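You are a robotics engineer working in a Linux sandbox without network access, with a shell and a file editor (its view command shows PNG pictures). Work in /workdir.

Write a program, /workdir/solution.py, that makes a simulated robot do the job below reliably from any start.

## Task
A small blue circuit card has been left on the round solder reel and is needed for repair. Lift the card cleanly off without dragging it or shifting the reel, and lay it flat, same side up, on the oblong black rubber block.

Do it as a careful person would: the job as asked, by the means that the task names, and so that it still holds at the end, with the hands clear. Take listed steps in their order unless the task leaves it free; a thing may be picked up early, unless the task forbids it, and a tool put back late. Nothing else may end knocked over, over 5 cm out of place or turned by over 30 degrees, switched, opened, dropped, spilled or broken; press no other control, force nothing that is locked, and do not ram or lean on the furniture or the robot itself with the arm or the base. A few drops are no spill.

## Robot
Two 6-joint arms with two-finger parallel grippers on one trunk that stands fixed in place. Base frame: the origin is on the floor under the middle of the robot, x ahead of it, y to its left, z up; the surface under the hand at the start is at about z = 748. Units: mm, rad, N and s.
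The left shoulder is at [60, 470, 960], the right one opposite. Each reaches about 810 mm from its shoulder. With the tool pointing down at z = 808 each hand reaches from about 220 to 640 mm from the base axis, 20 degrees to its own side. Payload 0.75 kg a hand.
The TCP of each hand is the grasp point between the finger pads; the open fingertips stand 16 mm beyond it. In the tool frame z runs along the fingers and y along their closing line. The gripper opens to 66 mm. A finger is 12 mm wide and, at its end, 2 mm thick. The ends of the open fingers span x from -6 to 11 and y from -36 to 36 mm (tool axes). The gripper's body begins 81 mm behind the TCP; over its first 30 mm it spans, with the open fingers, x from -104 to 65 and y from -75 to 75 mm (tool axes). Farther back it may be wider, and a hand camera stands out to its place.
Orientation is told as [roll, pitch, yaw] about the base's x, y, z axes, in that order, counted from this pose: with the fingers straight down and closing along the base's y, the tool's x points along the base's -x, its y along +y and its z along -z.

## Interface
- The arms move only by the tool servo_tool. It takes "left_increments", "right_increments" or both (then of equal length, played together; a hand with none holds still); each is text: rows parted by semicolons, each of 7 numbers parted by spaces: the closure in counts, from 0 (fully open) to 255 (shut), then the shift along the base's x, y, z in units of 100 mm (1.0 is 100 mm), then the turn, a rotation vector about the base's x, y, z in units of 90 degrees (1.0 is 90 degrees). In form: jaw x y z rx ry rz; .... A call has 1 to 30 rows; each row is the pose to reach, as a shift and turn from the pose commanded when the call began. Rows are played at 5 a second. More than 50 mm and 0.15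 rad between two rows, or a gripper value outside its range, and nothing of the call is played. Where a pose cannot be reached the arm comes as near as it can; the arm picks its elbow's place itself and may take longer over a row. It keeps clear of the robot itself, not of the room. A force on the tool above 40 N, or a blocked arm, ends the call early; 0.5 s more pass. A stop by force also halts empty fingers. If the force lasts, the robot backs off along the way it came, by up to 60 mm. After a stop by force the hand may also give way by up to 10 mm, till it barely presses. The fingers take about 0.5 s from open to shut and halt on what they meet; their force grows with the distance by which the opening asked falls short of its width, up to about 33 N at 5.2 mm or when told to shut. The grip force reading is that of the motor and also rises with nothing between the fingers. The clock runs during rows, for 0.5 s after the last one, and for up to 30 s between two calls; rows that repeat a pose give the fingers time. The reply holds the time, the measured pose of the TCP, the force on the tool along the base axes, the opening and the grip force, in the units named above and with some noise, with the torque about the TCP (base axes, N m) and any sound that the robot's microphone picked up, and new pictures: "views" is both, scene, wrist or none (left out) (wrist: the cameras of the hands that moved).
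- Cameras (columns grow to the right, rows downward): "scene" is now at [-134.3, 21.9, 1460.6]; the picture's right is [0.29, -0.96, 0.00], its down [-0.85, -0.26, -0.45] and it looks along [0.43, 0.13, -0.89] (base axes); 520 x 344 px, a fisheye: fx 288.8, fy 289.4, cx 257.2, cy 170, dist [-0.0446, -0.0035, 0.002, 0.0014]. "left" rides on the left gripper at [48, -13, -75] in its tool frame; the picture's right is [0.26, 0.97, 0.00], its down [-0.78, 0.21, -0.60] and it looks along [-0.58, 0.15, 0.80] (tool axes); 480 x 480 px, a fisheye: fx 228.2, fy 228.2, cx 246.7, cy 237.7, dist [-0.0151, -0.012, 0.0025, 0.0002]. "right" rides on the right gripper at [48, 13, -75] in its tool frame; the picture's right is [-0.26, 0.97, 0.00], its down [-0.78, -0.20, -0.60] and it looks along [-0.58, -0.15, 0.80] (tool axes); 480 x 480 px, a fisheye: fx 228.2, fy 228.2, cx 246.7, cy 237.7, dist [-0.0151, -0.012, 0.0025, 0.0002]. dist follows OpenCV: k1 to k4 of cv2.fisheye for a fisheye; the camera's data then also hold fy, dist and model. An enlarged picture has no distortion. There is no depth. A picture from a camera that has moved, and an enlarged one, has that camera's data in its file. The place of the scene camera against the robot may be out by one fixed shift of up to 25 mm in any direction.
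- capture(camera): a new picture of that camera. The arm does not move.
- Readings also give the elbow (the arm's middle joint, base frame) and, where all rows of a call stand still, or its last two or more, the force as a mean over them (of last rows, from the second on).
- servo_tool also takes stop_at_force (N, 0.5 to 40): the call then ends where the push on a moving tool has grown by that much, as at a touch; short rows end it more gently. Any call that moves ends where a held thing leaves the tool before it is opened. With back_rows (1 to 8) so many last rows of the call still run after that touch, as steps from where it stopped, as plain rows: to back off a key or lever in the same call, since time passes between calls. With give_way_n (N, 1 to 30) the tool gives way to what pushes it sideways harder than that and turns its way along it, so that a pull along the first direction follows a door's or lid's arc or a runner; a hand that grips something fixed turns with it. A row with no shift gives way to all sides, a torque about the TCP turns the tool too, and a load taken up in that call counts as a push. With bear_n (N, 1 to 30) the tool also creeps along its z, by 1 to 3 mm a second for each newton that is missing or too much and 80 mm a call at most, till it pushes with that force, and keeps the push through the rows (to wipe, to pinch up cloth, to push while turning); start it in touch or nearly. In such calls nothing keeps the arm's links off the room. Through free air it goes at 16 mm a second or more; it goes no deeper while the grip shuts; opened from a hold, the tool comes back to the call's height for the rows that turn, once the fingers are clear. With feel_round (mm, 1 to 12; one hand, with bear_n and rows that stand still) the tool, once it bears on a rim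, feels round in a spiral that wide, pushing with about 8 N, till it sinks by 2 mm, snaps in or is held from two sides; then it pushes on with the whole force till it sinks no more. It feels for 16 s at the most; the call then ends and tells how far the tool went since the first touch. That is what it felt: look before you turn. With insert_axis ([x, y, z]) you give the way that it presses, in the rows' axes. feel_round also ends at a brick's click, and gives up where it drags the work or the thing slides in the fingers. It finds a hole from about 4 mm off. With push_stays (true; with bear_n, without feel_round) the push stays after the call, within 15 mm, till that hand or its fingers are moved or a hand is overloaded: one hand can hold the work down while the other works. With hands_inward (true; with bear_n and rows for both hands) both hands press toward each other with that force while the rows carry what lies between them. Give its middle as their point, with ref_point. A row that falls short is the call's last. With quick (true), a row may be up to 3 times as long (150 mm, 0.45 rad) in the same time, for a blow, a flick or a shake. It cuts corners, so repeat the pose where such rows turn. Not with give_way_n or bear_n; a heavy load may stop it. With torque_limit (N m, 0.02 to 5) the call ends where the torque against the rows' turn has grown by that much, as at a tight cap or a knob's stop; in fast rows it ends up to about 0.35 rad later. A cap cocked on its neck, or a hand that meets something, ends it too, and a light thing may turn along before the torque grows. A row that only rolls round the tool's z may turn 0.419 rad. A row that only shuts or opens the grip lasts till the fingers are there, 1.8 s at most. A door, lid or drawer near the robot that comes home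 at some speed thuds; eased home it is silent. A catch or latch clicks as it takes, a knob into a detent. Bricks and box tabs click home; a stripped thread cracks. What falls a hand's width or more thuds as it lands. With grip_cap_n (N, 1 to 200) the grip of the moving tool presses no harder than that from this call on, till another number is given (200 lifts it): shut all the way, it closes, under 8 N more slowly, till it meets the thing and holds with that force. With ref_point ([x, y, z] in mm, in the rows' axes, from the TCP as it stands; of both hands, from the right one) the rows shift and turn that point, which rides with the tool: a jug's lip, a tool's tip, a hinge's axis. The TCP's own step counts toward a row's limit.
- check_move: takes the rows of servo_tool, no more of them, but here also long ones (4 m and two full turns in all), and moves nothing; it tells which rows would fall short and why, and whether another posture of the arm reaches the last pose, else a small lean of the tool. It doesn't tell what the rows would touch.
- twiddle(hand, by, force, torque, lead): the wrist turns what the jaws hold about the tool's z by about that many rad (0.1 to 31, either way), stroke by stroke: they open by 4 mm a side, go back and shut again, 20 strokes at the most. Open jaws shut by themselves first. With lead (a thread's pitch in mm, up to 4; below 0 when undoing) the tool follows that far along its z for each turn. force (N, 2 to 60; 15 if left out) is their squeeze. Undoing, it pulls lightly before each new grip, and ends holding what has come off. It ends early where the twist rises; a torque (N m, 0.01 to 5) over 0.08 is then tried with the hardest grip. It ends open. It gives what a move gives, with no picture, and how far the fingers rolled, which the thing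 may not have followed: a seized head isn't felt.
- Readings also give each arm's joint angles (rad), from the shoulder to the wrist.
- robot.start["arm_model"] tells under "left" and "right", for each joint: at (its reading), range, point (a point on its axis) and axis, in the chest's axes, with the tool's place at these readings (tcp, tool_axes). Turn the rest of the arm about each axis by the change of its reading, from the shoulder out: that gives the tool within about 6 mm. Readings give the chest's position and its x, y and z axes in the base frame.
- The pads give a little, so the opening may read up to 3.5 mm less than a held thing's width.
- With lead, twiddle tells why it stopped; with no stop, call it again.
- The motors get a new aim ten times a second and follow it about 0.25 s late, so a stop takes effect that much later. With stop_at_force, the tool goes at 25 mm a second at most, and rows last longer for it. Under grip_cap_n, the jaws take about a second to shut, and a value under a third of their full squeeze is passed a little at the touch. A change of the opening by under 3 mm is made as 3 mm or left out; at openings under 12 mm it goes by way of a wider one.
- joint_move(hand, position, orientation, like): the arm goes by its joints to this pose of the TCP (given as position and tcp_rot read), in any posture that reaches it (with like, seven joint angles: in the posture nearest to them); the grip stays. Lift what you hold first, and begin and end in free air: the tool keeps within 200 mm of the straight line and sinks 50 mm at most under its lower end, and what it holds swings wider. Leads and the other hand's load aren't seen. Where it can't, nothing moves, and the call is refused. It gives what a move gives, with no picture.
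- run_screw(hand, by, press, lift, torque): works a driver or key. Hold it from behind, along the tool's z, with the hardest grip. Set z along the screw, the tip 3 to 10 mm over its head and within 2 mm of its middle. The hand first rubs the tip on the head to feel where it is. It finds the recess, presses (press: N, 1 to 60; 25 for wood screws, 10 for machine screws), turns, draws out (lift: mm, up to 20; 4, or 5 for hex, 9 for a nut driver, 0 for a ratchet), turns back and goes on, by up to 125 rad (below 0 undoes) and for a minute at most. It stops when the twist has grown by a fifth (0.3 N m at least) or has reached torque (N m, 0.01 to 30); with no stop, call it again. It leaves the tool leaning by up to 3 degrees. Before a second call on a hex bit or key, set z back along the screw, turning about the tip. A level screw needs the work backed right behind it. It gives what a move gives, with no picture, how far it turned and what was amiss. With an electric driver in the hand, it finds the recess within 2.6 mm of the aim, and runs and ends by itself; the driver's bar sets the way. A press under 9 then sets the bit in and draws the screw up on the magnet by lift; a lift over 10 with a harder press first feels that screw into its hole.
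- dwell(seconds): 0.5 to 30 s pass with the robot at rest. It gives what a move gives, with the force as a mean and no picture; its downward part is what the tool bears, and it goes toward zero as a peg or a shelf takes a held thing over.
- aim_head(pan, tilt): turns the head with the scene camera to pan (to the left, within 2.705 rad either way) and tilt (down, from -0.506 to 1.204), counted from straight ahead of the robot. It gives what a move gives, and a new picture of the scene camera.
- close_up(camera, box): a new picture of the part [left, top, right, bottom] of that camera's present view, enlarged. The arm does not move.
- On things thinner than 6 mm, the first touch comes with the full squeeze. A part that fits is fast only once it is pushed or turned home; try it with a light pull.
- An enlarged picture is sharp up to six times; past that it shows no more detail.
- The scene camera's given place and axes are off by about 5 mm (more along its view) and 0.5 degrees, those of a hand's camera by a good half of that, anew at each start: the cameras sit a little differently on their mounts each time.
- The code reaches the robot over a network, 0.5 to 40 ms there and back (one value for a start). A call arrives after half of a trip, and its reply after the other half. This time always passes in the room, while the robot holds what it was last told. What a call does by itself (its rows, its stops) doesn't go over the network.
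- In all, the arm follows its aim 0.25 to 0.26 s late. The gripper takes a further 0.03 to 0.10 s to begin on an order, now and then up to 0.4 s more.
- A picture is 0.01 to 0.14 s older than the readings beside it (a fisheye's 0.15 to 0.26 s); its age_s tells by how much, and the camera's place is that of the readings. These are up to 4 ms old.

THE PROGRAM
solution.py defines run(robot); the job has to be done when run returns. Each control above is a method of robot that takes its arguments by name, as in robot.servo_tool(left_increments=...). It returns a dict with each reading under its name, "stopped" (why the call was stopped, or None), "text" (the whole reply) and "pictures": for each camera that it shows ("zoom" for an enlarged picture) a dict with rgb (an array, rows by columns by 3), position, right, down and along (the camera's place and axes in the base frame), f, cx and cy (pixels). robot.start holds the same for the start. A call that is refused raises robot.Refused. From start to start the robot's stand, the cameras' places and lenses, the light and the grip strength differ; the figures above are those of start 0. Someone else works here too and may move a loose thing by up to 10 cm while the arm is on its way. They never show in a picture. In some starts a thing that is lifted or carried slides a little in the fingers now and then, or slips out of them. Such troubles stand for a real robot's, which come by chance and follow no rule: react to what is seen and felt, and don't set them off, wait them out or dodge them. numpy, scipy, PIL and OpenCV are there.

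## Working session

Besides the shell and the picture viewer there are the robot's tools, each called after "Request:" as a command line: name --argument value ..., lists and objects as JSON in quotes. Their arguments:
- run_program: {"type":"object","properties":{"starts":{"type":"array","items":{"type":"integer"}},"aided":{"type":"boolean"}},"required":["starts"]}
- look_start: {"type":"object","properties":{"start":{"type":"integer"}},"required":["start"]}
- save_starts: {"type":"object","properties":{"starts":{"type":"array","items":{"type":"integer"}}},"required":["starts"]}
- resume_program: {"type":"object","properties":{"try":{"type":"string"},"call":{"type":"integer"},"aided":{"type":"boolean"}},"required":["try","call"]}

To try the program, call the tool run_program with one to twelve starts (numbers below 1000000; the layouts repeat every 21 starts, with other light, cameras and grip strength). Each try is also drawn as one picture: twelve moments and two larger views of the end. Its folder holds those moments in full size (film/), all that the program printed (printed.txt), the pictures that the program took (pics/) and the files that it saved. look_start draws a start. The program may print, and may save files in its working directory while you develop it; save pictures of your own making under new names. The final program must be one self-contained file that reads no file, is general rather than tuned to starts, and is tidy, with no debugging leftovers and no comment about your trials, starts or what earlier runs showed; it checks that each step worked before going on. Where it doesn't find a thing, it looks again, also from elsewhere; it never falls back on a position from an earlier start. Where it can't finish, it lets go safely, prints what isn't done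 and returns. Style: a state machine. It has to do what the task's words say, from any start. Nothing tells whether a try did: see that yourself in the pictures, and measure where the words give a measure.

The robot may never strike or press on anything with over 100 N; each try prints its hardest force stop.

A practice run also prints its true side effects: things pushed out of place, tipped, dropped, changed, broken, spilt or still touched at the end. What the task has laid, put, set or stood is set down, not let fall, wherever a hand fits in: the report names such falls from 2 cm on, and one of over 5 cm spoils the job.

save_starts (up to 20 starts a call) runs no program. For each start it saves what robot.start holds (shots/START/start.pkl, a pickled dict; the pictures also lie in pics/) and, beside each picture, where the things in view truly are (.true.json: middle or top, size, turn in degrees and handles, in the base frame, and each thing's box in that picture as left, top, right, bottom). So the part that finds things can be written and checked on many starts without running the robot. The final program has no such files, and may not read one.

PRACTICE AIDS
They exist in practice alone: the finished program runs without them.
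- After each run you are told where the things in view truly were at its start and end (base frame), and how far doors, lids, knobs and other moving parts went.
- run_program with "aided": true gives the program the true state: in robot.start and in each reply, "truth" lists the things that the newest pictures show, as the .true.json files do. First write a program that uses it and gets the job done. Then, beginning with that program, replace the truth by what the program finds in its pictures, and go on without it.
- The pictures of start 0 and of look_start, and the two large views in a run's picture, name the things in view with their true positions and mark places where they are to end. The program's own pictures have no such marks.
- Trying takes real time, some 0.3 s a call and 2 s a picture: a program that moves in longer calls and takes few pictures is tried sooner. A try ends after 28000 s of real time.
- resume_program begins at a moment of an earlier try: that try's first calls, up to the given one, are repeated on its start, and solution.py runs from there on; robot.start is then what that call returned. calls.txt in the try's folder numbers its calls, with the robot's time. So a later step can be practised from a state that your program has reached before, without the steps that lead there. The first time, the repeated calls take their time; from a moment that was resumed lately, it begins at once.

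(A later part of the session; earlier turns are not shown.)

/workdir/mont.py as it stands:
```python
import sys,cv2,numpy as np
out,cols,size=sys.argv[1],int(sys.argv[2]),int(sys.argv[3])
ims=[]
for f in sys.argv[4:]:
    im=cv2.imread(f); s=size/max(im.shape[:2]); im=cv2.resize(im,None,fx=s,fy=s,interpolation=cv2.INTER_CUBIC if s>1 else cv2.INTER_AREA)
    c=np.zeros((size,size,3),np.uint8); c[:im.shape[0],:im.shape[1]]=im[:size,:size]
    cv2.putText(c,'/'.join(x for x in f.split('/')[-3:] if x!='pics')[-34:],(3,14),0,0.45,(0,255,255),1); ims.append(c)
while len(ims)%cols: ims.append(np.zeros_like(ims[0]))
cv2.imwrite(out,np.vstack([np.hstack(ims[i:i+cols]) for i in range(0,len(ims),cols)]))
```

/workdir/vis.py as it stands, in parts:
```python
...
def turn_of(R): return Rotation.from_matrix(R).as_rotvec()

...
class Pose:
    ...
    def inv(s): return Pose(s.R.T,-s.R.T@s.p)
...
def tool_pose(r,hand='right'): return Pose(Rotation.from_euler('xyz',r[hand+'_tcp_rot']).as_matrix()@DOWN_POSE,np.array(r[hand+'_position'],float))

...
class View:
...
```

```bash
cd /workdir && cat t1.py | head -20; python3 mont.py v/m.png 3 480 runs/007_start3/pics/002_zoom.png runs/007_start3/pics/007_zoom.png runs/007_start3/pics/008_right.png runs/007_start3/pics/009_zoom.png runs/007_start3/pics/011_zoom.png runs/007_start3/pics/016_zoom.png; python3 -c "
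import pickle
log=pickle.load(open('runs/007_start3/log.pkl','rb'))
print(log[0][3]['arm_model']['right'])
print(log[5][3]['text'])
print(log[5][3]['truth'])
"
```

```text
from vis import *
import pickle,glob,time,sys
np.set_printoptions(suppress=True,linewidth=200,precision=2)
def draw(view,slab,pose,col,im):
    pts=slab_outline(slab,pose.inv()(view.pose.p))[0]
    for u in view.project(pose(pts)): cv2.circle(im,tuple(np.int32(np.round(u*8))),4,col,-1,cv2.LINE_AA,3)
CN,BN='blue spare phone board','black hard rubber block'
if __name__=='__main__':
  for d in sorted(glob.glob('runs/00[67]_*')):
    log={l[0]:l for l in pickle.load(open(d+'/log.pkl','rb'))}
    l=log['scenezoom']; v=View(l[3]['pictures']['zoom']); C=np.array(l[4][CN]['centre']); B=np.array(l[4][BN]['centre'])
    t=time.time()
    c=search_slab(v,np.array([430,20,780.]),220,CARD,CardScore(0.5),px=2)
    b=search_slab(v,np.array([430,20,770.]),220,BLOCK,BlockScore(),px=2)
    print(d[5:],'card',[(round(float(s),2),np.round(p.p-C)[:2].tolist()) for s,p in c[:3]],'block',[(round(float(s),2),np.round(p.p-B)[:2].tolist()) for s,p in b[:3]],round(time.time()-t,1))
{'at': [1.04982, 0.2632, 0.0, 1.12469, 0.00192, 1.76453, 1.04667], 'range': [[-3.05433, 3.05433], [-1.81514, 1.22173], [0.0, 0.0], [0.03491, 3.10669], [-3.05433, 3.05433], [-1.8326, 2.19911], [-3.05433, 3.05433]], 'point': [[60.0, -470.0, -48.1], [60.0, -470.0, 0.0], [60.0, -470.0, 0.0], [127.5, -352.4, 274.2], [225.3, -181.9, 310.5], [274.3, -96.6, 328.7], [273.5, -97.5, 224.0]], 'axis': [[0.0, 0.0, 1.0], [-0.8674, 0.4977, 0.0], [0.0, 0.0, 0.0], [-0.8674, 0.4977, 0.0], [0.4894, 0.8529, 0.1818], [-0.8675, 0.4974, 0.0019], [-0.007, -0.0085, -0.9999]], 'slides': [False, False, False, False, False, False, False], 'tcp': [272.9, -98.3, 129.0], 'tool_axes':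 [[-1.0, -0.0027, 0.0062], [-0.0027, 1.0, -0.0085], [-0.0062, -0.0085, -0.9999]]}
t: 8.6
left_position: [316.7, 159.7, 1067.2]
left_tcp_rot: [0.014, 0.009, 0.0]
left_force: [-1.0, 0.7, -0.9]
left_mean force: [-0.64, 0.83, -0.52]
left_torque: [0.05, -0.01, 0.06]
left_opening: 66.0
left_grasp_force: 0.0
left_joint angles: [0.88, 0.161, 0.0, 1.344, 0.0, 1.655, 0.88]
left_elbow: [128.0, 387.9, 1247.0]
right_position: [472.9, 3.8, 834.8]
right_tcp_rot: [-0.011, 0.445, -1.611]
right_force: [-23.1, -20.5, 0.9]
right_mean force: [-20.95, -18.63, 0.72]
right_torque: [0.17, -0.33, -0.13]
right_opening: 66.0
right_grasp_force: 0.0
right_joint angles: [0.756, 0.927, 0.0, 0.906, 0.372, 1.019, 2.213]
right_elbow: [260.9, -280.8, 1092.8]
right joints allow a turn about the tool's z of: [0.698, -5.236]
chest position: [0.1, 0.1, 960.0]
chest axes: [[1.0, 0.0, 0.0], [0.0, 1.0, 0.0], [0.0, 0.0, 1.0]]
head pan, tilt: [0.002, 0.85]
[{'name': 'blue spare phone board', 'centre': [478.0, -15.0, 788.0], 'size': [49.0, 32.0, 3.0], 'yaw': -92.0, 'tilt': 0, 'foot_top_z': [787.0, 790.0]}, {'name': 'black hard rubber block', 'centre': [385.0, 75.0, 766.0], 'size': [78.0, 28.0, 8.0], 'yaw': -80.0, 'tilt': 0, 'foot_top_z': [762.0, 770.0]}, {'name': 'solder reel', 'centre': [487.0, -24.0, 775.0], 'size': [45.0, 45.0, 24.0], 'yaw': -90.0, 'tilt': 0, 'foot_top_z': [763.0, 787.0]}, {'name': 'phone board', 'centre': [421.0, 14.0, 764.0], 'size': [49.0, 32.0, 3.0], 'yaw': -89.0, 'tilt': 0, 'foot_top_z': [762.0, 766.0]}, {'name': 'red silicone mat', 'centre': [450.0, 52.0, 761.0], 'size': [245.0, 191.0, 2.0], 'yaw': -90.0, 'tilt': 0, 'foot_top_z': [760.0, 763.0]}, {'name': 'burnt charging port', 'centre': [408.0, 24.0, 765.0], 'size': [8.0, 6.0, 3.0], 'yaw': -89.0, 'tilt': 2, 'foot_top_z': [763.0, 766.0]}, {'name':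 'small shield can', 'centre': [435.0, -66.0, 761.0], 'size': [8.0, 10.0, 2.0], 'yaw': -90.0, 'tilt': 0, 'foot_top_z': [760.0, 762.0]}, {'name': 'scrap microphone board', 'centre': [451.0, -78.0, 763.0], 'size': [50.0, 21.0, 4.0], 'yaw': -162.0, 'tilt': 3, 'foot_top_z': [761.0, 765.0]}, {'name': 'green wiping cloth', 'centre': [475.0, -94.0, 764.0], 'corners': [[511.0, -120.0, 768.0], [514.0, -68.0, 768.0], [436.0, -66.0, 762.0], [437.0, -124.0, 763.0]], 'top_z': 771.0, 'own_corners': [[436.0, -66.0, 762.0], [437.0, -124.0, 763.0], [511.0, -120.0, 768.0], [514.0, -68.0, 768.0]], 'lies_open': 0.93}, {'name': 'steel tweezers', 'centre': [380.0, -36.0, 767.0], 'size': [135.0, 5.0, 9.0], 'yaw': 77.0, 'tilt': 0, 'foot_top_z': [762.0, 772.0]}, {'name': 'steel tweezers leaf', 'centre': [373.0, -45.0, 767.0], 'moves': 'turns', 'axis': [0.0, 0.0, -1.0], 'pivot': [364.0, -98.0, 767.0], 'now': -0.0, 'shut_open': [0.0, 4.0]}, {'name': 'narrow charging board', 'centre': [405.0, -76.0, 762.0], 'size': [44.0, 13.0, 4.0], 'yaw': -171.0, 'tilt': 0, 'foot_top_z': [760.0, 764.0]}, {'name': 'blue side cutters', 'centre': [557.0, -82.0, 771.0], 'size': [83.0, 88.0, 10.0], 'yaw': -90.0, 'tilt': 4, 'foot_top_z': [762.0, 780.0]}, {'name': 'clear tape roll', 'centre': [585.0, 32.0, 768.0], 'size': [78.0, 78.0, 17.0], 'yaw': 28.0, 'tilt': 0, 'foot_top_z': [760.0, 777.0]}, {'name': 'thin black cable offcut', 'centre': [597.0, 10.0, 773.0], 'corners': [[689.0, 53.0, 762.0], [682.0, 54.0, 763.0], [526.0, -71.0, 764.0], [526.0, -71.0, 764.0]], 'top_z': 779.0}, {'name': 'teal cleaning toothbrush', 'centre': [572.0, -57.0, 768.0], 'size': [137.0, 14.0, 12.0], 'yaw': -148.0, 'tilt': 0, 'foot_top_z': [762.0, 774.0]}]
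```

View /workdir/v/m.png

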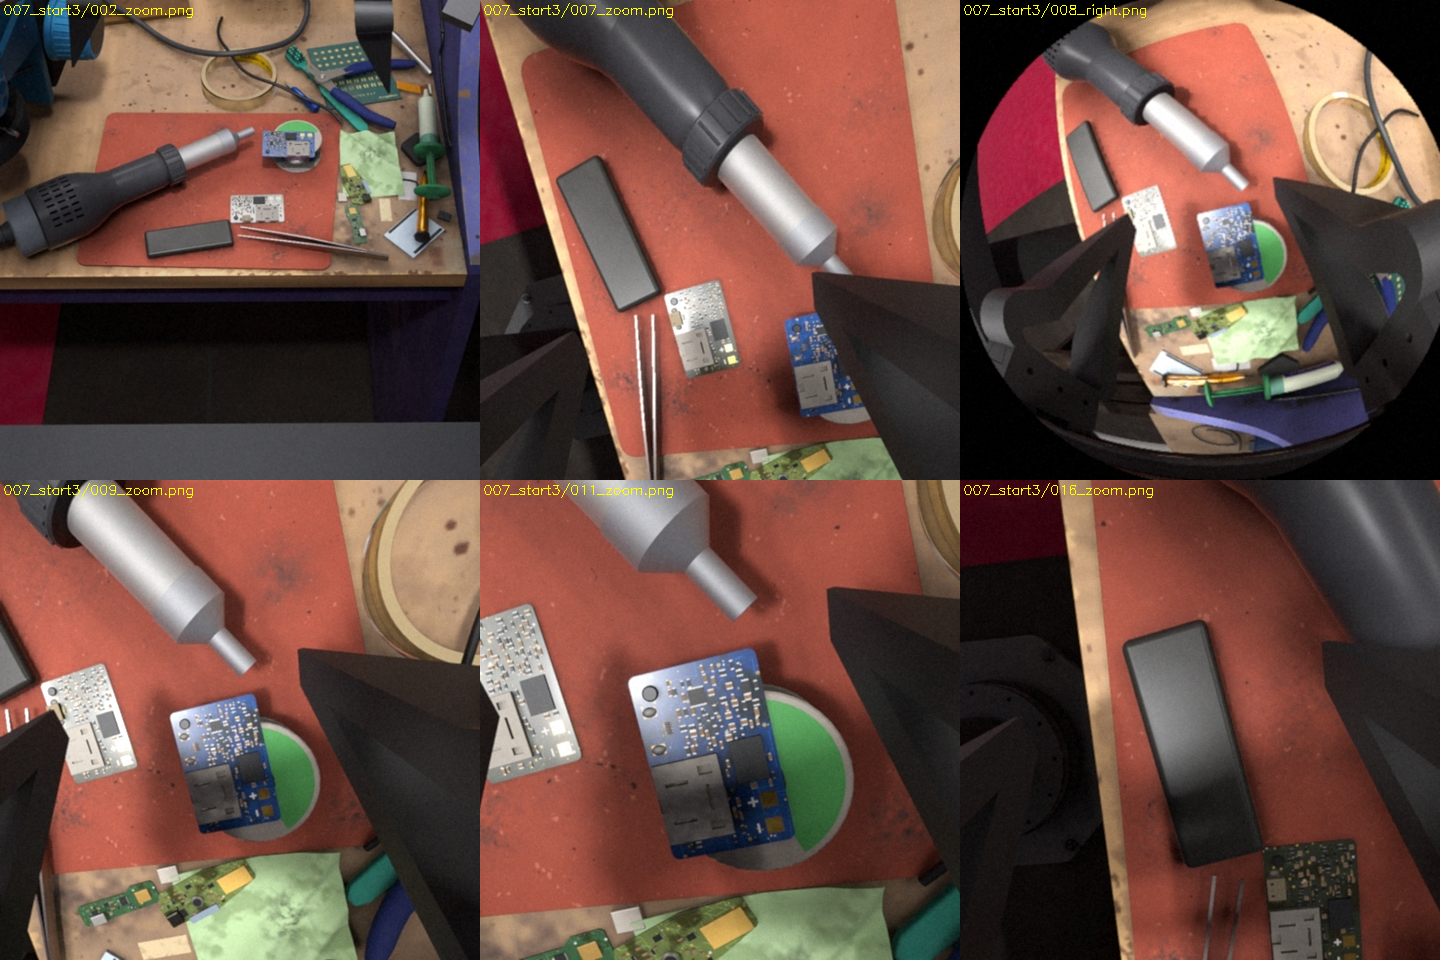

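```bash
cd /workdir && cat fr2.py; python3 fr2.py | head -90
```

```text
import glob; from lib0 import *
for d in sorted(glob.glob('runs/00[67]_*'))[:8]:
    log=pickle.load(open(d+'/log.pkl','rb')); k=Kin(log[0][3]); s=d[9:].ljust(8)
    for tag,p,R,r,_ in log:
        if tag not in ('survey','near','block'): continue
        qr=np.array(r['right_joint angles'])[k.J]
        qm=k.ik(np.array(r['right_position']),tool_R(r['right_tcp_rot']),qr); qc=k.ik(p,R,qr)
        s+=' '.join('%4.0f'%x for x in (qc-qm)*1e3)+'  |'
    print(s,np.round(qm,2))
start1   -10   14    0   42  -17  -42  | -14   12   -1   38  -17  -39  |  -7   -0   10   32  -32  -33  | [1.09 1.04 0.71 0.23 1.   2.41]
start2    -9   21   -9   43   -5  -39  |  -9   15   -6   32   -2  -30  |  -1   16  -24   33   -7  -28  | [1.04 0.82 1.15 0.3  0.8  2.27]
start10   -4   10   12   42  -28  -40  | -11    7    8   39  -14  -36  |  -2    8    0   40  -29  -33  | [1.08 1.03 0.72 0.22 1.   2.4 ]
start11   -5    2   21   47  -23  -46  |  -9   10    2   42  -12  -37  |  -5    6   -7   45  -21  -42  | [1.04 0.83 1.13 0.29 0.82 2.29]
start12   -8    3   23   46  -31  -44  | -11    8   10   47  -20  -43  |  -7    4    4   40  -27  -37  | [1.09 1.03 0.72 0.22 1.   2.41]
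start3    -8    5    7   34  -11  -30  | -12   15   -9   32   -1  -27  |  -5   12  -19   35   -7  -29  | [0.97 0.94 0.92 0.3  0.93 2.23]
start4    -9    6   22   43  -32  -45  | -10   10   13   45  -25  -40  |  -4    2    6   37  -25  -30  | [1.08 1.03 0.72 0.23 1.   2.4 ]
start5    -9   15   -1   43  -11  -38  |  -9   18  -12   41   -4  -38  |  -7   14  -17   40  -14  -37  | [1.04 0.82 1.14 0.29 0.81 2.28]
```

```bash
cd /workdir && cat fr.py; python3 fr.py | head -90
```

```text
import sys; from lib0 import *
np.set_printoptions(suppress=True,linewidth=200,precision=1)
st,log=pickle.load(open(sys.argv[1]+'/log.pkl','rb')); k=Kin(st)
qp=None
for tag,p,R,r in log:
    qr=np.array(r['right_joint angles'])[k.J]
    qm=k.ik(np.array(r['right_position']),tool_R(r['right_tcp_rot']),qr); qc=k.ik(p,R,qr)
    if qp is None: qp=qm
    print('%-5s %5.1f'%(tag,r['t']),'cmd-meas',' '.join('%6.1f'%x for x in (qc-qm)*1e3),' moved',' '.join('%6.1f'%x for x in (qm-qp)*1e3),'| ik-read %.1f'%(abs(qm-qr).max()*1e3),r['right_position'])
    qp=qmTraceback (most recent call last):
  File "/workdir/fr.py", line 3, in <module>
    st,log=pickle.load(open(sys.argv[1]+'/log.pkl','rb')); k=Kin(st)
                            ~~~~~~~~^^^
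IndexError: list index out of range
```

```bash
cd /workdir && python3 fr.py runs/005_start0 | head -100
```

```text
go      8.2 cmd-meas   -8.8    6.8    6.9   31.3  -17.9  -24.3  moved    0.0    0.0    0.0    0.0    0.0    0.0 | ik-read 1.2 [438.6, -1.3, 884.3]Traceback (most recent call last):
  File "/workdir/fr.py", line 6, in <module>
    qr=np.array(r['right_joint angles'])[k.J]
                ~^^^^^^^^^^^^^^^^^^^^^^
KeyError: 'right_joint angles'
```

```bash
cd /workdir && sed -i "s/^    qr=np.array/    if 'right_position' not in r: continue\n    qr=np.array/" fr.py && python3 fr.py runs/005_start0 | head -70; python3 fr.py runs/004_start0 | head -60
```

```text
go      8.2 cmd-meas   -8.8    6.8    6.9   31.3  -17.9  -24.3  moved    0.0    0.0    0.0    0.0    0.0    0.0 | ik-read 1.2 [438.6, -1.3, 884.3]
go      9.4 cmd-meas  -28.6   -1.1   17.0   24.0  -18.9  -32.8  moved  -75.4  347.3 -659.7    1.2  325.0   -2.5 | ik-read 17.0 [498.6, -2.0, 880.2]
go     10.2 cmd-meas  113.5    5.8    7.2  -20.8  -58.4  105.8  moved   27.6   27.1  -46.3   -4.5   20.2   33.8 | ik-read 7.2 [486.5, 9.8, 877.5]
jaw    12.5 cmd-meas   40.2   -5.1   -0.6  -19.2  -20.8   41.5  moved    0.4   -4.1    7.8   -1.4   -5.2   -0.4 | ik-read 1.2 [486.7, 9.9, 877.6]
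jaw    14.2 cmd-meas   40.7    0.4  -12.1  -20.9  -13.6   43.5  moved   -0.5  -14.5   29.5    1.8  -16.0   -4.0 | ik-read 12.1 [486.7, 9.9, 877.6]
jaw    16.0 cmd-meas   40.4    0.1  -11.8  -20.2  -12.7   43.3  moved    0.2   -6.5   13.6   -0.6   -7.7   -1.3 | ik-read 11.8 [486.7, 9.9, 877.4]
jaw    17.8 cmd-meas   40.5  -14.1    2.5  -19.1  -16.8   41.5  moved   -0.0    7.8   -0.3   -1.0   -2.8    0.3 | ik-read 2.5 [486.8, 9.7, 872.6]
go      2.0 cmd-meas   -2.1   15.2  -23.8    3.5   12.2   -2.6  moved    0.0    0.0    0.0    0.0    0.0    0.0 | ik-read 2.0 [397.7, -32.0, 980.5]
go      5.7 cmd-meas  -10.4    1.4    3.5   31.2  -19.4  -16.5  moved  -16.8  237.6 -212.8    9.4  -24.1 1539.3 | ik-read 2.2 [436.8, -1.9, 919.6]
go      7.0 cmd-meas   -9.1    6.1   10.1   35.4  -20.4  -26.9  moved  -33.6    9.7  102.2   20.7 -107.5  -62.6 | ik-read 1.0 [448.8, -16.3, 884.4]
dwell   8.0 cmd-meas   -8.3    5.1   10.6   33.8  -21.7  -25.3  moved   -0.8    1.0   -0.5    1.7    1.3   -1.6 | ik-read 3.1 [448.8, -16.5, 884.0]
dwell   9.0 cmd-meas   -8.9    5.0    9.5   35.7  -21.4  -27.3  moved    0.6    0.0    1.2   -2.0   -0.3    2.0 | ik-read 1.9 [448.6, -16.7, 883.5]
dwell  10.5 cmd-meas   -8.6    5.2    7.5   35.4  -19.7  -26.5  moved   -0.3   -0.1    2.0    0.3   -1.7   -0.8 | ik-read 1.0 [448.6, -16.9, 883.0]
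dwell  13.1 cmd-meas   -8.1    4.5    6.4   34.3  -18.8  -25.1  moved   -0.5    0.7    1.1    1.1   -0.8   -1.4 | ik-read 1.6 [448.6, -17.1, 882.3]
dwell  17.6 cmd-meas   -7.6    3.2    5.9   35.0  -19.3  -27.3  moved   -0.5    1.4    0.4   -0.7    0.5    2.2 | ik-read 1.4 [448.7, -17.6, 881.3]
j0     18.5 cmd-meas   -5.2    2.1    6.6   35.8  -18.1  -30.5  moved    5.1    1.1   -0.6   -0.7   -1.2    3.2 | ik-read 2.0 [446.7, -15.5, 880.9]
j0     19.4 cmd-meas   -6.4    2.8   -1.9   35.1  -10.1  -29.9  moved    8.7   -0.7    8.5    0.6   -7.9   -0.5 | ik-read 1.6 [442.4, -12.6, 878.8]
j0     20.3 cmd-meas   -7.2    1.3    0.7   36.8  -12.6  -30.2  moved    8.2    1.5   -2.6   -1.7    2.5    0.3 | ik-read 2.1 [438.8, -9.6, 878.6]
j0     21.2 cmd-meas   -4.1    2.0   -2.6   31.4   -9.3  -26.6  moved    4.4   -0.7    3.3    5.4   -3.3   -3.6 | ik-read 1.0 [436.1, -7.4, 878.3]
j0     22.1 cmd-meas  -11.7    1.1   -1.2   33.3  -11.1  -27.7  moved    0.1    0.9   -1.4   -1.8    1.8    1.1 | ik-read 1.4 [436.2, -7.6, 878.1]
j0     23.1 cmd-meas  -12.7    2.4   -4.3   34.0   -9.8  -28.0  moved   -6.5   -1.3    3.2   -0.7   -1.3    0.3 | ik-read 1.9 [439.0, -10.5, 877.8]
j0     24.0 cmd-meas  -12.2    1.1   -1.7   34.8  -11.9  -27.8  moved   -8.0    1.3   -2.6   -0.8    2.2   -0.2 | ik-read 0.9 [442.8, -13.5, 877.8]
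j0     24.9 cmd-meas   -8.0    1.8   -3.5   29.0  -10.5  -22.4  moved  -11.7   -0.7    1.8    5.7   -1.4   -5.4 | ik-read 1.3 [447.4, -17.4, 877.9]
j0     25.8 cmd-meas   -9.8    1.7   -4.0   30.6  -11.5  -25.1  moved   -5.7    0.0    0.5   -1.5    0.9    2.7 | ik-read 0.4 [449.9, -20.0, 877.6]
j0     26.8 cmd-meas  -10.4    1.9   -3.5   31.8  -12.5  -26.8  moved   -7.0   -0.2   -0.6   -1.2    1.1    1.7 | ik-read 1.0 [453.1, -22.9, 877.8]
j0     27.7 cmd-meas  -10.2    2.6   -4.1   31.4  -13.0  -25.1  moved   -7.6   -0.7    0.7    0.4    0.5   -1.7 | ik-read 1.7 [456.3, -26.0, 878.0]
j0     28.6 cmd-meas  -11.0    2.3    1.2   33.4  -16.5  -26.6  moved   -6.7    0.3   -5.4   -2.0    3.5    1.5 | ik-read 2.2 [459.9, -28.4, 879.4]
j0     29.5 cmd-meas   -7.0    3.4   -1.1   34.1  -14.4  -29.9  moved    3.5   -1.1    2.3   -0.7   -2.1    3.3 | ik-read 4.3 [458.4, -27.2, 879.3]
j0     30.4 cmd-meas   -6.2    1.4    2.9   34.1  -18.1  -29.1  moved    6.7    2.0   -4.0   -0.1    3.7   -0.7 | ik-read 1.6 [455.5, -24.4, 879.3]
j0     31.4 cmd-meas   -6.0    0.7    4.7   35.9  -19.0  -30.4  moved    7.3    0.6   -1.8   -1.8    0.9    1.3 | ik-read 1.5 [452.6, -21.6, 879.4]
j0     32.3 cmd-meas   -5.7    0.5    4.8   32.6  -17.6  -26.3  moved    7.2    0.2   -0.1    3.3   -1.3   -4.1 | ik-read 1.0 [449.2, -18.2, 879.5]
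j1     33.2 cmd-meas   -5.3   10.6   -0.2   30.4  -10.2  -25.1  moved   -0.3    2.4    5.0    2.2   -7.4   -1.2 | ik-read 2.5 [449.2, -18.2, 876.8]
j1     34.1 cmd-meas   -7.9   15.6   -4.9   33.0   -6.5  -29.4  moved    2.5    7.5    4.7   -2.5   -3.7    4.4 | ik-read 1.5 [447.6, -18.4, 870.8]
j1     35.0 cmd-meas   -7.4   16.3   -9.2   32.0   -2.1  -28.5  moved   -0.5   11.8    4.3    1.0   -4.4   -0.9 | ik-read 2.7 [446.8, -19.5, 862.6]
j1     35.9 cmd-meas   -7.4    9.8   -2.9   34.4   -9.0  -25.9  moved    0.0   19.0   -6.3   -2.4    6.8   -2.6 | ik-read 3.5 [445.8, -20.8, 853.1]
j1     36.9 cmd-meas   -7.8   -1.6   -1.2   36.1  -15.0  -27.7  moved    0.3   -1.1   -1.7   -1.6    6.1    1.8 | ik-read 1.3 [445.3, -21.2, 854.0]
j1     37.8 cmd-meas   -8.0  -13.5   -4.5   31.1   -6.3  -24.8  moved    0.2   -0.6    3.3    5.0   -8.7   -2.9 | ik-read 1.4 [445.4, -20.0, 853.8]
j1     38.7 cmd-meas   -7.8  -26.6    0.2   31.1  -12.6  -25.6  moved   -0.3    0.5   -4.7    0.0    6.2    0.8 | ik-read 2.6 [445.4, -20.0, 854.8]
j1     39.6 cmd-meas   -8.0  -36.2   -0.2   32.7  -11.9  -27.2  moved    0.3   -2.9    0.4   -1.7   -0.7    1.6 | ik-read 2.2 [445.7, -19.9, 856.3]
j1     40.5 cmd-meas   -8.7  -30.8   -1.6   34.9  -12.3  -28.8  moved    0.6  -17.9    1.3   -2.2    0.4    1.6 | ik-read 2.5 [446.6, -19.0, 866.3]
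j1     41.5 cmd-meas   -8.3  -39.1   -0.1   31.7  -15.8  -26.5  moved   -0.4   -4.2   -1.5    3.2    3.6   -2.3 | ik-read 2.2 [446.4, -18.6, 869.3]
j1     42.4 cmd-meas   -8.3  -34.6    4.2   32.3  -17.0  -28.2  moved    0.0  -17.0   -4.3   -0.6    1.1    1.7 | ik-read 2.3 [448.1, -17.0, 880.8]
j1     43.3 cmd-meas   -8.3  -36.9    2.4   33.3  -14.1  -28.8  moved   -0.1  -10.2    1.9   -1.0   -2.8    0.6 | ik-read 0.9 [448.9, -16.6, 886.3]
j1     44.2 cmd-meas   -8.4  -23.5    4.2   34.9  -18.5  -28.4  moved    0.2   -0.9   -1.8   -1.6    4.4   -0.4 | ik-read 1.8 [448.7, -16.9, 887.2]
j1     45.1 cmd-meas   -7.9  -11.3    6.3   34.0  -18.3  -28.0  moved   -0.5    0.3   -2.1    0.9   -0.2   -0.4 | ik-read 1.7 [449.2, -16.6, 887.8]
j1     46.1 cmd-meas   -7.7    1.6    5.0   33.5  -14.8  -27.4  moved   -0.2   -0.4    1.2    0.5   -3.6   -0.6 | ik-read 1.3 [449.6, -16.4, 887.8]
j1     47.0 cmd-meas   -8.1    8.7    4.7   30.8  -14.5  -27.0  moved    0.4    5.4    0.4    2.7   -0.3   -0.4 | ik-read 0.5 [448.8, -16.2, 884.6]
j2     47.9 cmd-meas   -8.2    8.3    2.9   30.1   -9.9  -24.1  moved    0.1    0.4   14.3    0.7   -4.6   -2.9 | ik-read 2.2 [446.8, -18.1, 879.7]
j2     48.8 cmd-meas   -7.9    7.6    2.1   28.7   -8.5  -25.4  moved   -0.3    0.7   13.3    1.5   -1.4    1.3 | ik-read 3.2 [444.5, -20.3, 874.9]
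j2     49.8 cmd-meas   -8.1    5.3    5.3   30.1  -11.2  -26.3  moved    0.2    2.4    9.3   -1.5    2.7    0.9 | ik-read 2.2 [442.3, -22.6, 870.2]
j2     50.7 cmd-meas   -8.2    3.8    7.0   30.3  -14.5  -24.7  moved    0.1    1.5   10.8   -0.2    3.4   -1.6 | ik-read 1.9 [439.6, -25.1, 865.6]
j2     51.6 cmd-meas   -8.7    4.4   -3.1   32.6  -18.6  -27.0  moved    0.5   -0.6   -2.4   -2.2    4.0    2.3 | ik-read 2.2 [439.5, -25.2, 866.5]
j2     52.5 cmd-meas   -8.1    4.2  -10.2   31.3  -16.3  -26.0  moved   -0.6    0.2   -5.4    1.2   -2.3   -1.0 | ik-read 1.1 [441.0, -24.0, 868.3]
j2     53.4 cmd-meas   -7.7    4.5   -0.1   33.3  -17.7  -27.1  moved   -0.4   -0.3  -22.6   -1.9    1.4    1.1 | ik-read 1.2 [445.4, -20.4, 875.9]
j2     54.4 cmd-meas   -8.1    5.4   -1.7   33.6  -16.4  -27.7  moved    0.4   -0.9  -10.9   -0.4   -1.4    0.6 | ik-read 2.3 [447.5, -18.1, 880.2]
j2     55.3 cmd-meas   -8.0    3.7   -0.9   33.8  -18.0  -26.9  moved   -0.1    1.6  -13.3   -0.2    1.7   -0.9 | ik-read 0.7 [449.6, -16.1, 883.7]
j2     56.2 cmd-meas   -8.0    0.4    3.9   34.5  -20.3  -27.9  moved   -0.0    3.3  -17.4   -0.6    2.3    1.0 | ik-read 2.4 [452.2, -13.6, 887.6]
j2     57.1 cmd-meas   -8.3   -0.3    2.1   35.1  -19.5  -27.3  moved    0.2    0.7  -10.7   -0.7   -0.8   -0.6 | ik-read 2.6 [454.1, -11.7, 890.9]
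j2     58.0 cmd-meas   -6.8   -0.3    5.4   32.7  -21.9  -23.4  moved   -1.5    0.1  -15.8    2.4    2.4   -3.8 | ik-read 1.8 [456.8, -9.6, 896.4]
j2     59.0 cmd-meas   -6.7   -1.2   14.5   32.1  -17.8  -22.0  moved   -0.1    0.9    3.4    0.6   -4.1   -1.5 | ik-read 1.7 [456.8, -9.7, 894.9]
j2     59.9 cmd-meas   -7.1   -3.2   17.5   32.7  -18.8  -21.4  moved    0.4    2.0    9.5   -0.6    1.0   -0.6 | ik-read 2.9 [454.8, -11.4, 890.3]
j2     60.8 cmd-meas   -7.2   -2.5   15.4   33.3  -17.0  -21.9  moved    0.1   -0.7   14.6   -0.7   -1.8    0.5 | ik-read 1.7 [452.6, -13.7, 885.7]
j2     61.7 cmd-meas   -8.4   -1.5   15.3   35.2  -13.3  -25.6  moved    1.1   -0.9   12.6   -1.9   -3.8    3.6 | ik-read 3.3 [450.7, -15.2, 882.0]
j3     62.6 cmd-meas   -8.1   -2.9   13.4   39.4  -18.2  -30.0  moved   -0.2    1.4    1.9   10.8    5.0    4.4 | ik-read 1.0 [448.4, -14.9, 880.8]
j3     63.5 cmd-meas   -8.6   -4.3   13.5   38.4  -18.3  -27.6  moved    0.5    1.4   -0.1   16.0    0.1   -2.4 | ik-read 4.0 [446.3, -12.7, 880.8]
j3     64.5 cmd-meas   -8.5   -4.8    8.9   37.8  -15.0  -30.1  moved   -0.1    0.5    4.6   15.6   -3.3    2.5 | ik-read 3.3 [444.3, -11.2, 879.9]
j3     65.4 cmd-meas   -7.9   -2.5    3.8   36.2  -15.3  -27.4  moved   -0.6   -2.3    5.1   16.7    0.3   -2.7 | ik-read 1.4 [441.9, -10.1, 880.4]Exception ignored on flushing sys.stdout:
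BrokenPipeError: [Errno 32] Broken pipe
```

```bash
cd /workdir && python3 -c "
import pickle,numpy as np
from vis import *
np.set_printoptions(suppress=True,linewidth=200,precision=4)
st,log=pickle.load(open('runs/004_start0/log.pkl','rb'))
for tag,p,R,r in log[2:12]: print(tag,r['right_position'],r['right_tcp_rot'],r['right_joint angles'],r['left_position'],r['left_tcp_rot'],r['left_joint angles'])
log={l[0]:l for l in pickle.load(open('runs/007_start3/log.pkl','rb'))}
for t in ('start','survey','hover','near','block'):
    r=log[t][3]; p=r['pictures']['right']; m=tool_pose(r).inv()@View(p).pose
    print(t,m.p,turn_of(m.R)*1e3,p['position'],p['right'],p.get('age_s'))
    if t!='start':
        z=log[t+'zoom'][3]['pictures']['zoom']; print('   ',z['position'],z['f'],z['cx'],z['cy'],z['rgb'].shape,list(z))
"
```

```text
go [448.8, -16.3, 884.4] [0.012, 0.358, -1.569] [0.782, 0.768, 0.0, 1.014, 0.272, 1.108, 2.26] [308.7, 174.7, 1056.9] [0.01, 0.005, -0.002] [0.873, 0.098, 0.0, 1.461, -0.002, 1.595, 0.871]
dwell [448.8, -16.5, 884.0] [0.01, 0.358, -1.569] [0.782, 0.768, 0.0, 1.016, 0.272, 1.108, 2.26] [308.7, 174.7, 1056.9] [0.01, 0.005, -0.002] [0.873, 0.098, 0.0, 1.461, -0.002, 1.595, 0.871]
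dwell [448.6, -16.7, 883.5] [0.01, 0.356, -1.57] [0.782, 0.768, 0.0, 1.016, 0.272, 1.108, 2.26] [308.7, 174.7, 1056.9] [0.01, 0.005, -0.002] [0.873, 0.098, 0.0, 1.461, -0.002, 1.595, 0.871]
dwell [448.6, -16.9, 883.0] [0.01, 0.356, -1.57] [0.782, 0.77, 0.0, 1.016, 0.272, 1.107, 2.26] [308.7, 174.7, 1056.9] [0.01, 0.005, -0.002] [0.873, 0.098, 0.0, 1.461, -0.002, 1.595, 0.871]
dwell [448.6, -17.1, 882.3] [0.009, 0.356, -1.57] [0.78, 0.77, 0.0, 1.018, 0.274, 1.107, 2.26] [308.7, 174.6, 1056.9] [0.01, 0.005, -0.002] [0.873, 0.098, 0.0, 1.461, -0.002, 1.595, 0.871]
dwell [448.7, -17.6, 881.3] [0.007, 0.354, -1.573] [0.78, 0.771, 0.0, 1.019, 0.274, 1.107, 2.26] [308.7, 174.6, 1056.9] [0.01, 0.005, -0.002] [0.873, 0.098, 0.0, 1.461, -0.002, 1.595, 0.871]
j0 [446.7, -15.5, 880.9] [0.007, 0.354, -1.571] [0.785, 0.771, 0.0, 1.019, 0.274, 1.105, 2.264] [308.7, 174.6, 1056.9] [0.01, 0.005, -0.002] [0.873, 0.098, 0.0, 1.461, -0.002, 1.595, 0.871]
j0 [442.4, -12.6, 878.8] [0.007, 0.354, -1.564] [0.794, 0.771, 0.0, 1.025, 0.274, 1.1, 2.264] [308.7, 174.6, 1056.9] [0.01, 0.005, -0.002] [0.873, 0.098, 0.0, 1.461, -0.002, 1.595, 0.871]
j0 [438.8, -9.6, 878.6] [0.007, 0.352, -1.555] [0.803, 0.771, 0.0, 1.025, 0.272, 1.1, 2.264] [308.7, 174.6, 1056.9] [0.01, 0.005, -0.002] [0.873, 0.098, 0.0, 1.461, -0.002, 1.595, 0.871]
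j0 [436.1, -7.4, 878.3] [0.005, 0.356, -1.55] [0.806, 0.773, 0.0, 1.026, 0.276, 1.098, 2.26] [308.7, 174.6, 1056.9] [0.01, 0.005, -0.002] [0.873, 0.098, 0.0, 1.461, -0.002, 1.595, 0.871]
start [ 48.7056  12.682  -74.078 ] [-451.389  -581.7385 1756.9951] [ 224.5  -85.  1163.2] [ 0.2524  0.9676 -0.0087] 0.206
survey [ 47.994   12.086  -73.9494] [-449.3313 -579.7916 1757.9072] [442.6  19.8 960.6] [ 0.9671 -0.2345 -0.0989] 0.209
    [442.6  19.8 960.6] 355.3 222.4 371.4 (480, 480, 3) ['position', 'right', 'down', 'along', 'f', 'cx', 'cy', 'age_s', 'rgb']
hover [ 47.8127  12.3411 -74.0577] [-448.695  -579.7878 1758.2902] [486.5  14.6 922.1] [ 0.9572 -0.2642 -0.118 ] 0.195
    [486.5  14.6 922.1] 365.3 185.2 270.6 (480, 480, 3) ['position', 'right', 'down', 'along', 'f', 'cx', 'cy', 'age_s', 'rgb']
near [ 47.7486  12.2111 -74.0108] [-448.1134 -580.8151 1756.9622] [487.8  11.6 915.5] [ 0.9588 -0.2607 -0.1134] 0.191
    [487.8  11.6 915.5] 523.9 185.6 254.2 (480, 480, 3) ['position', 'right', 'down', 'along', 'f', 'cx', 'cy', 'age_s', 'rgb']
block [ 48.5016  12.0673 -73.8569] [-448.1217 -580.4406 1758.0351] [386.2  93.1 912.8] [ 0.9961 -0.0836 -0.0283] 0.191
    [386.2  93.1 912.8] 454.9 222.0 288.8 (480, 480, 3) ['position', 'right', 'down', 'along', 'f', 'cx', 'cy', 'age_s', 'rgb']
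```

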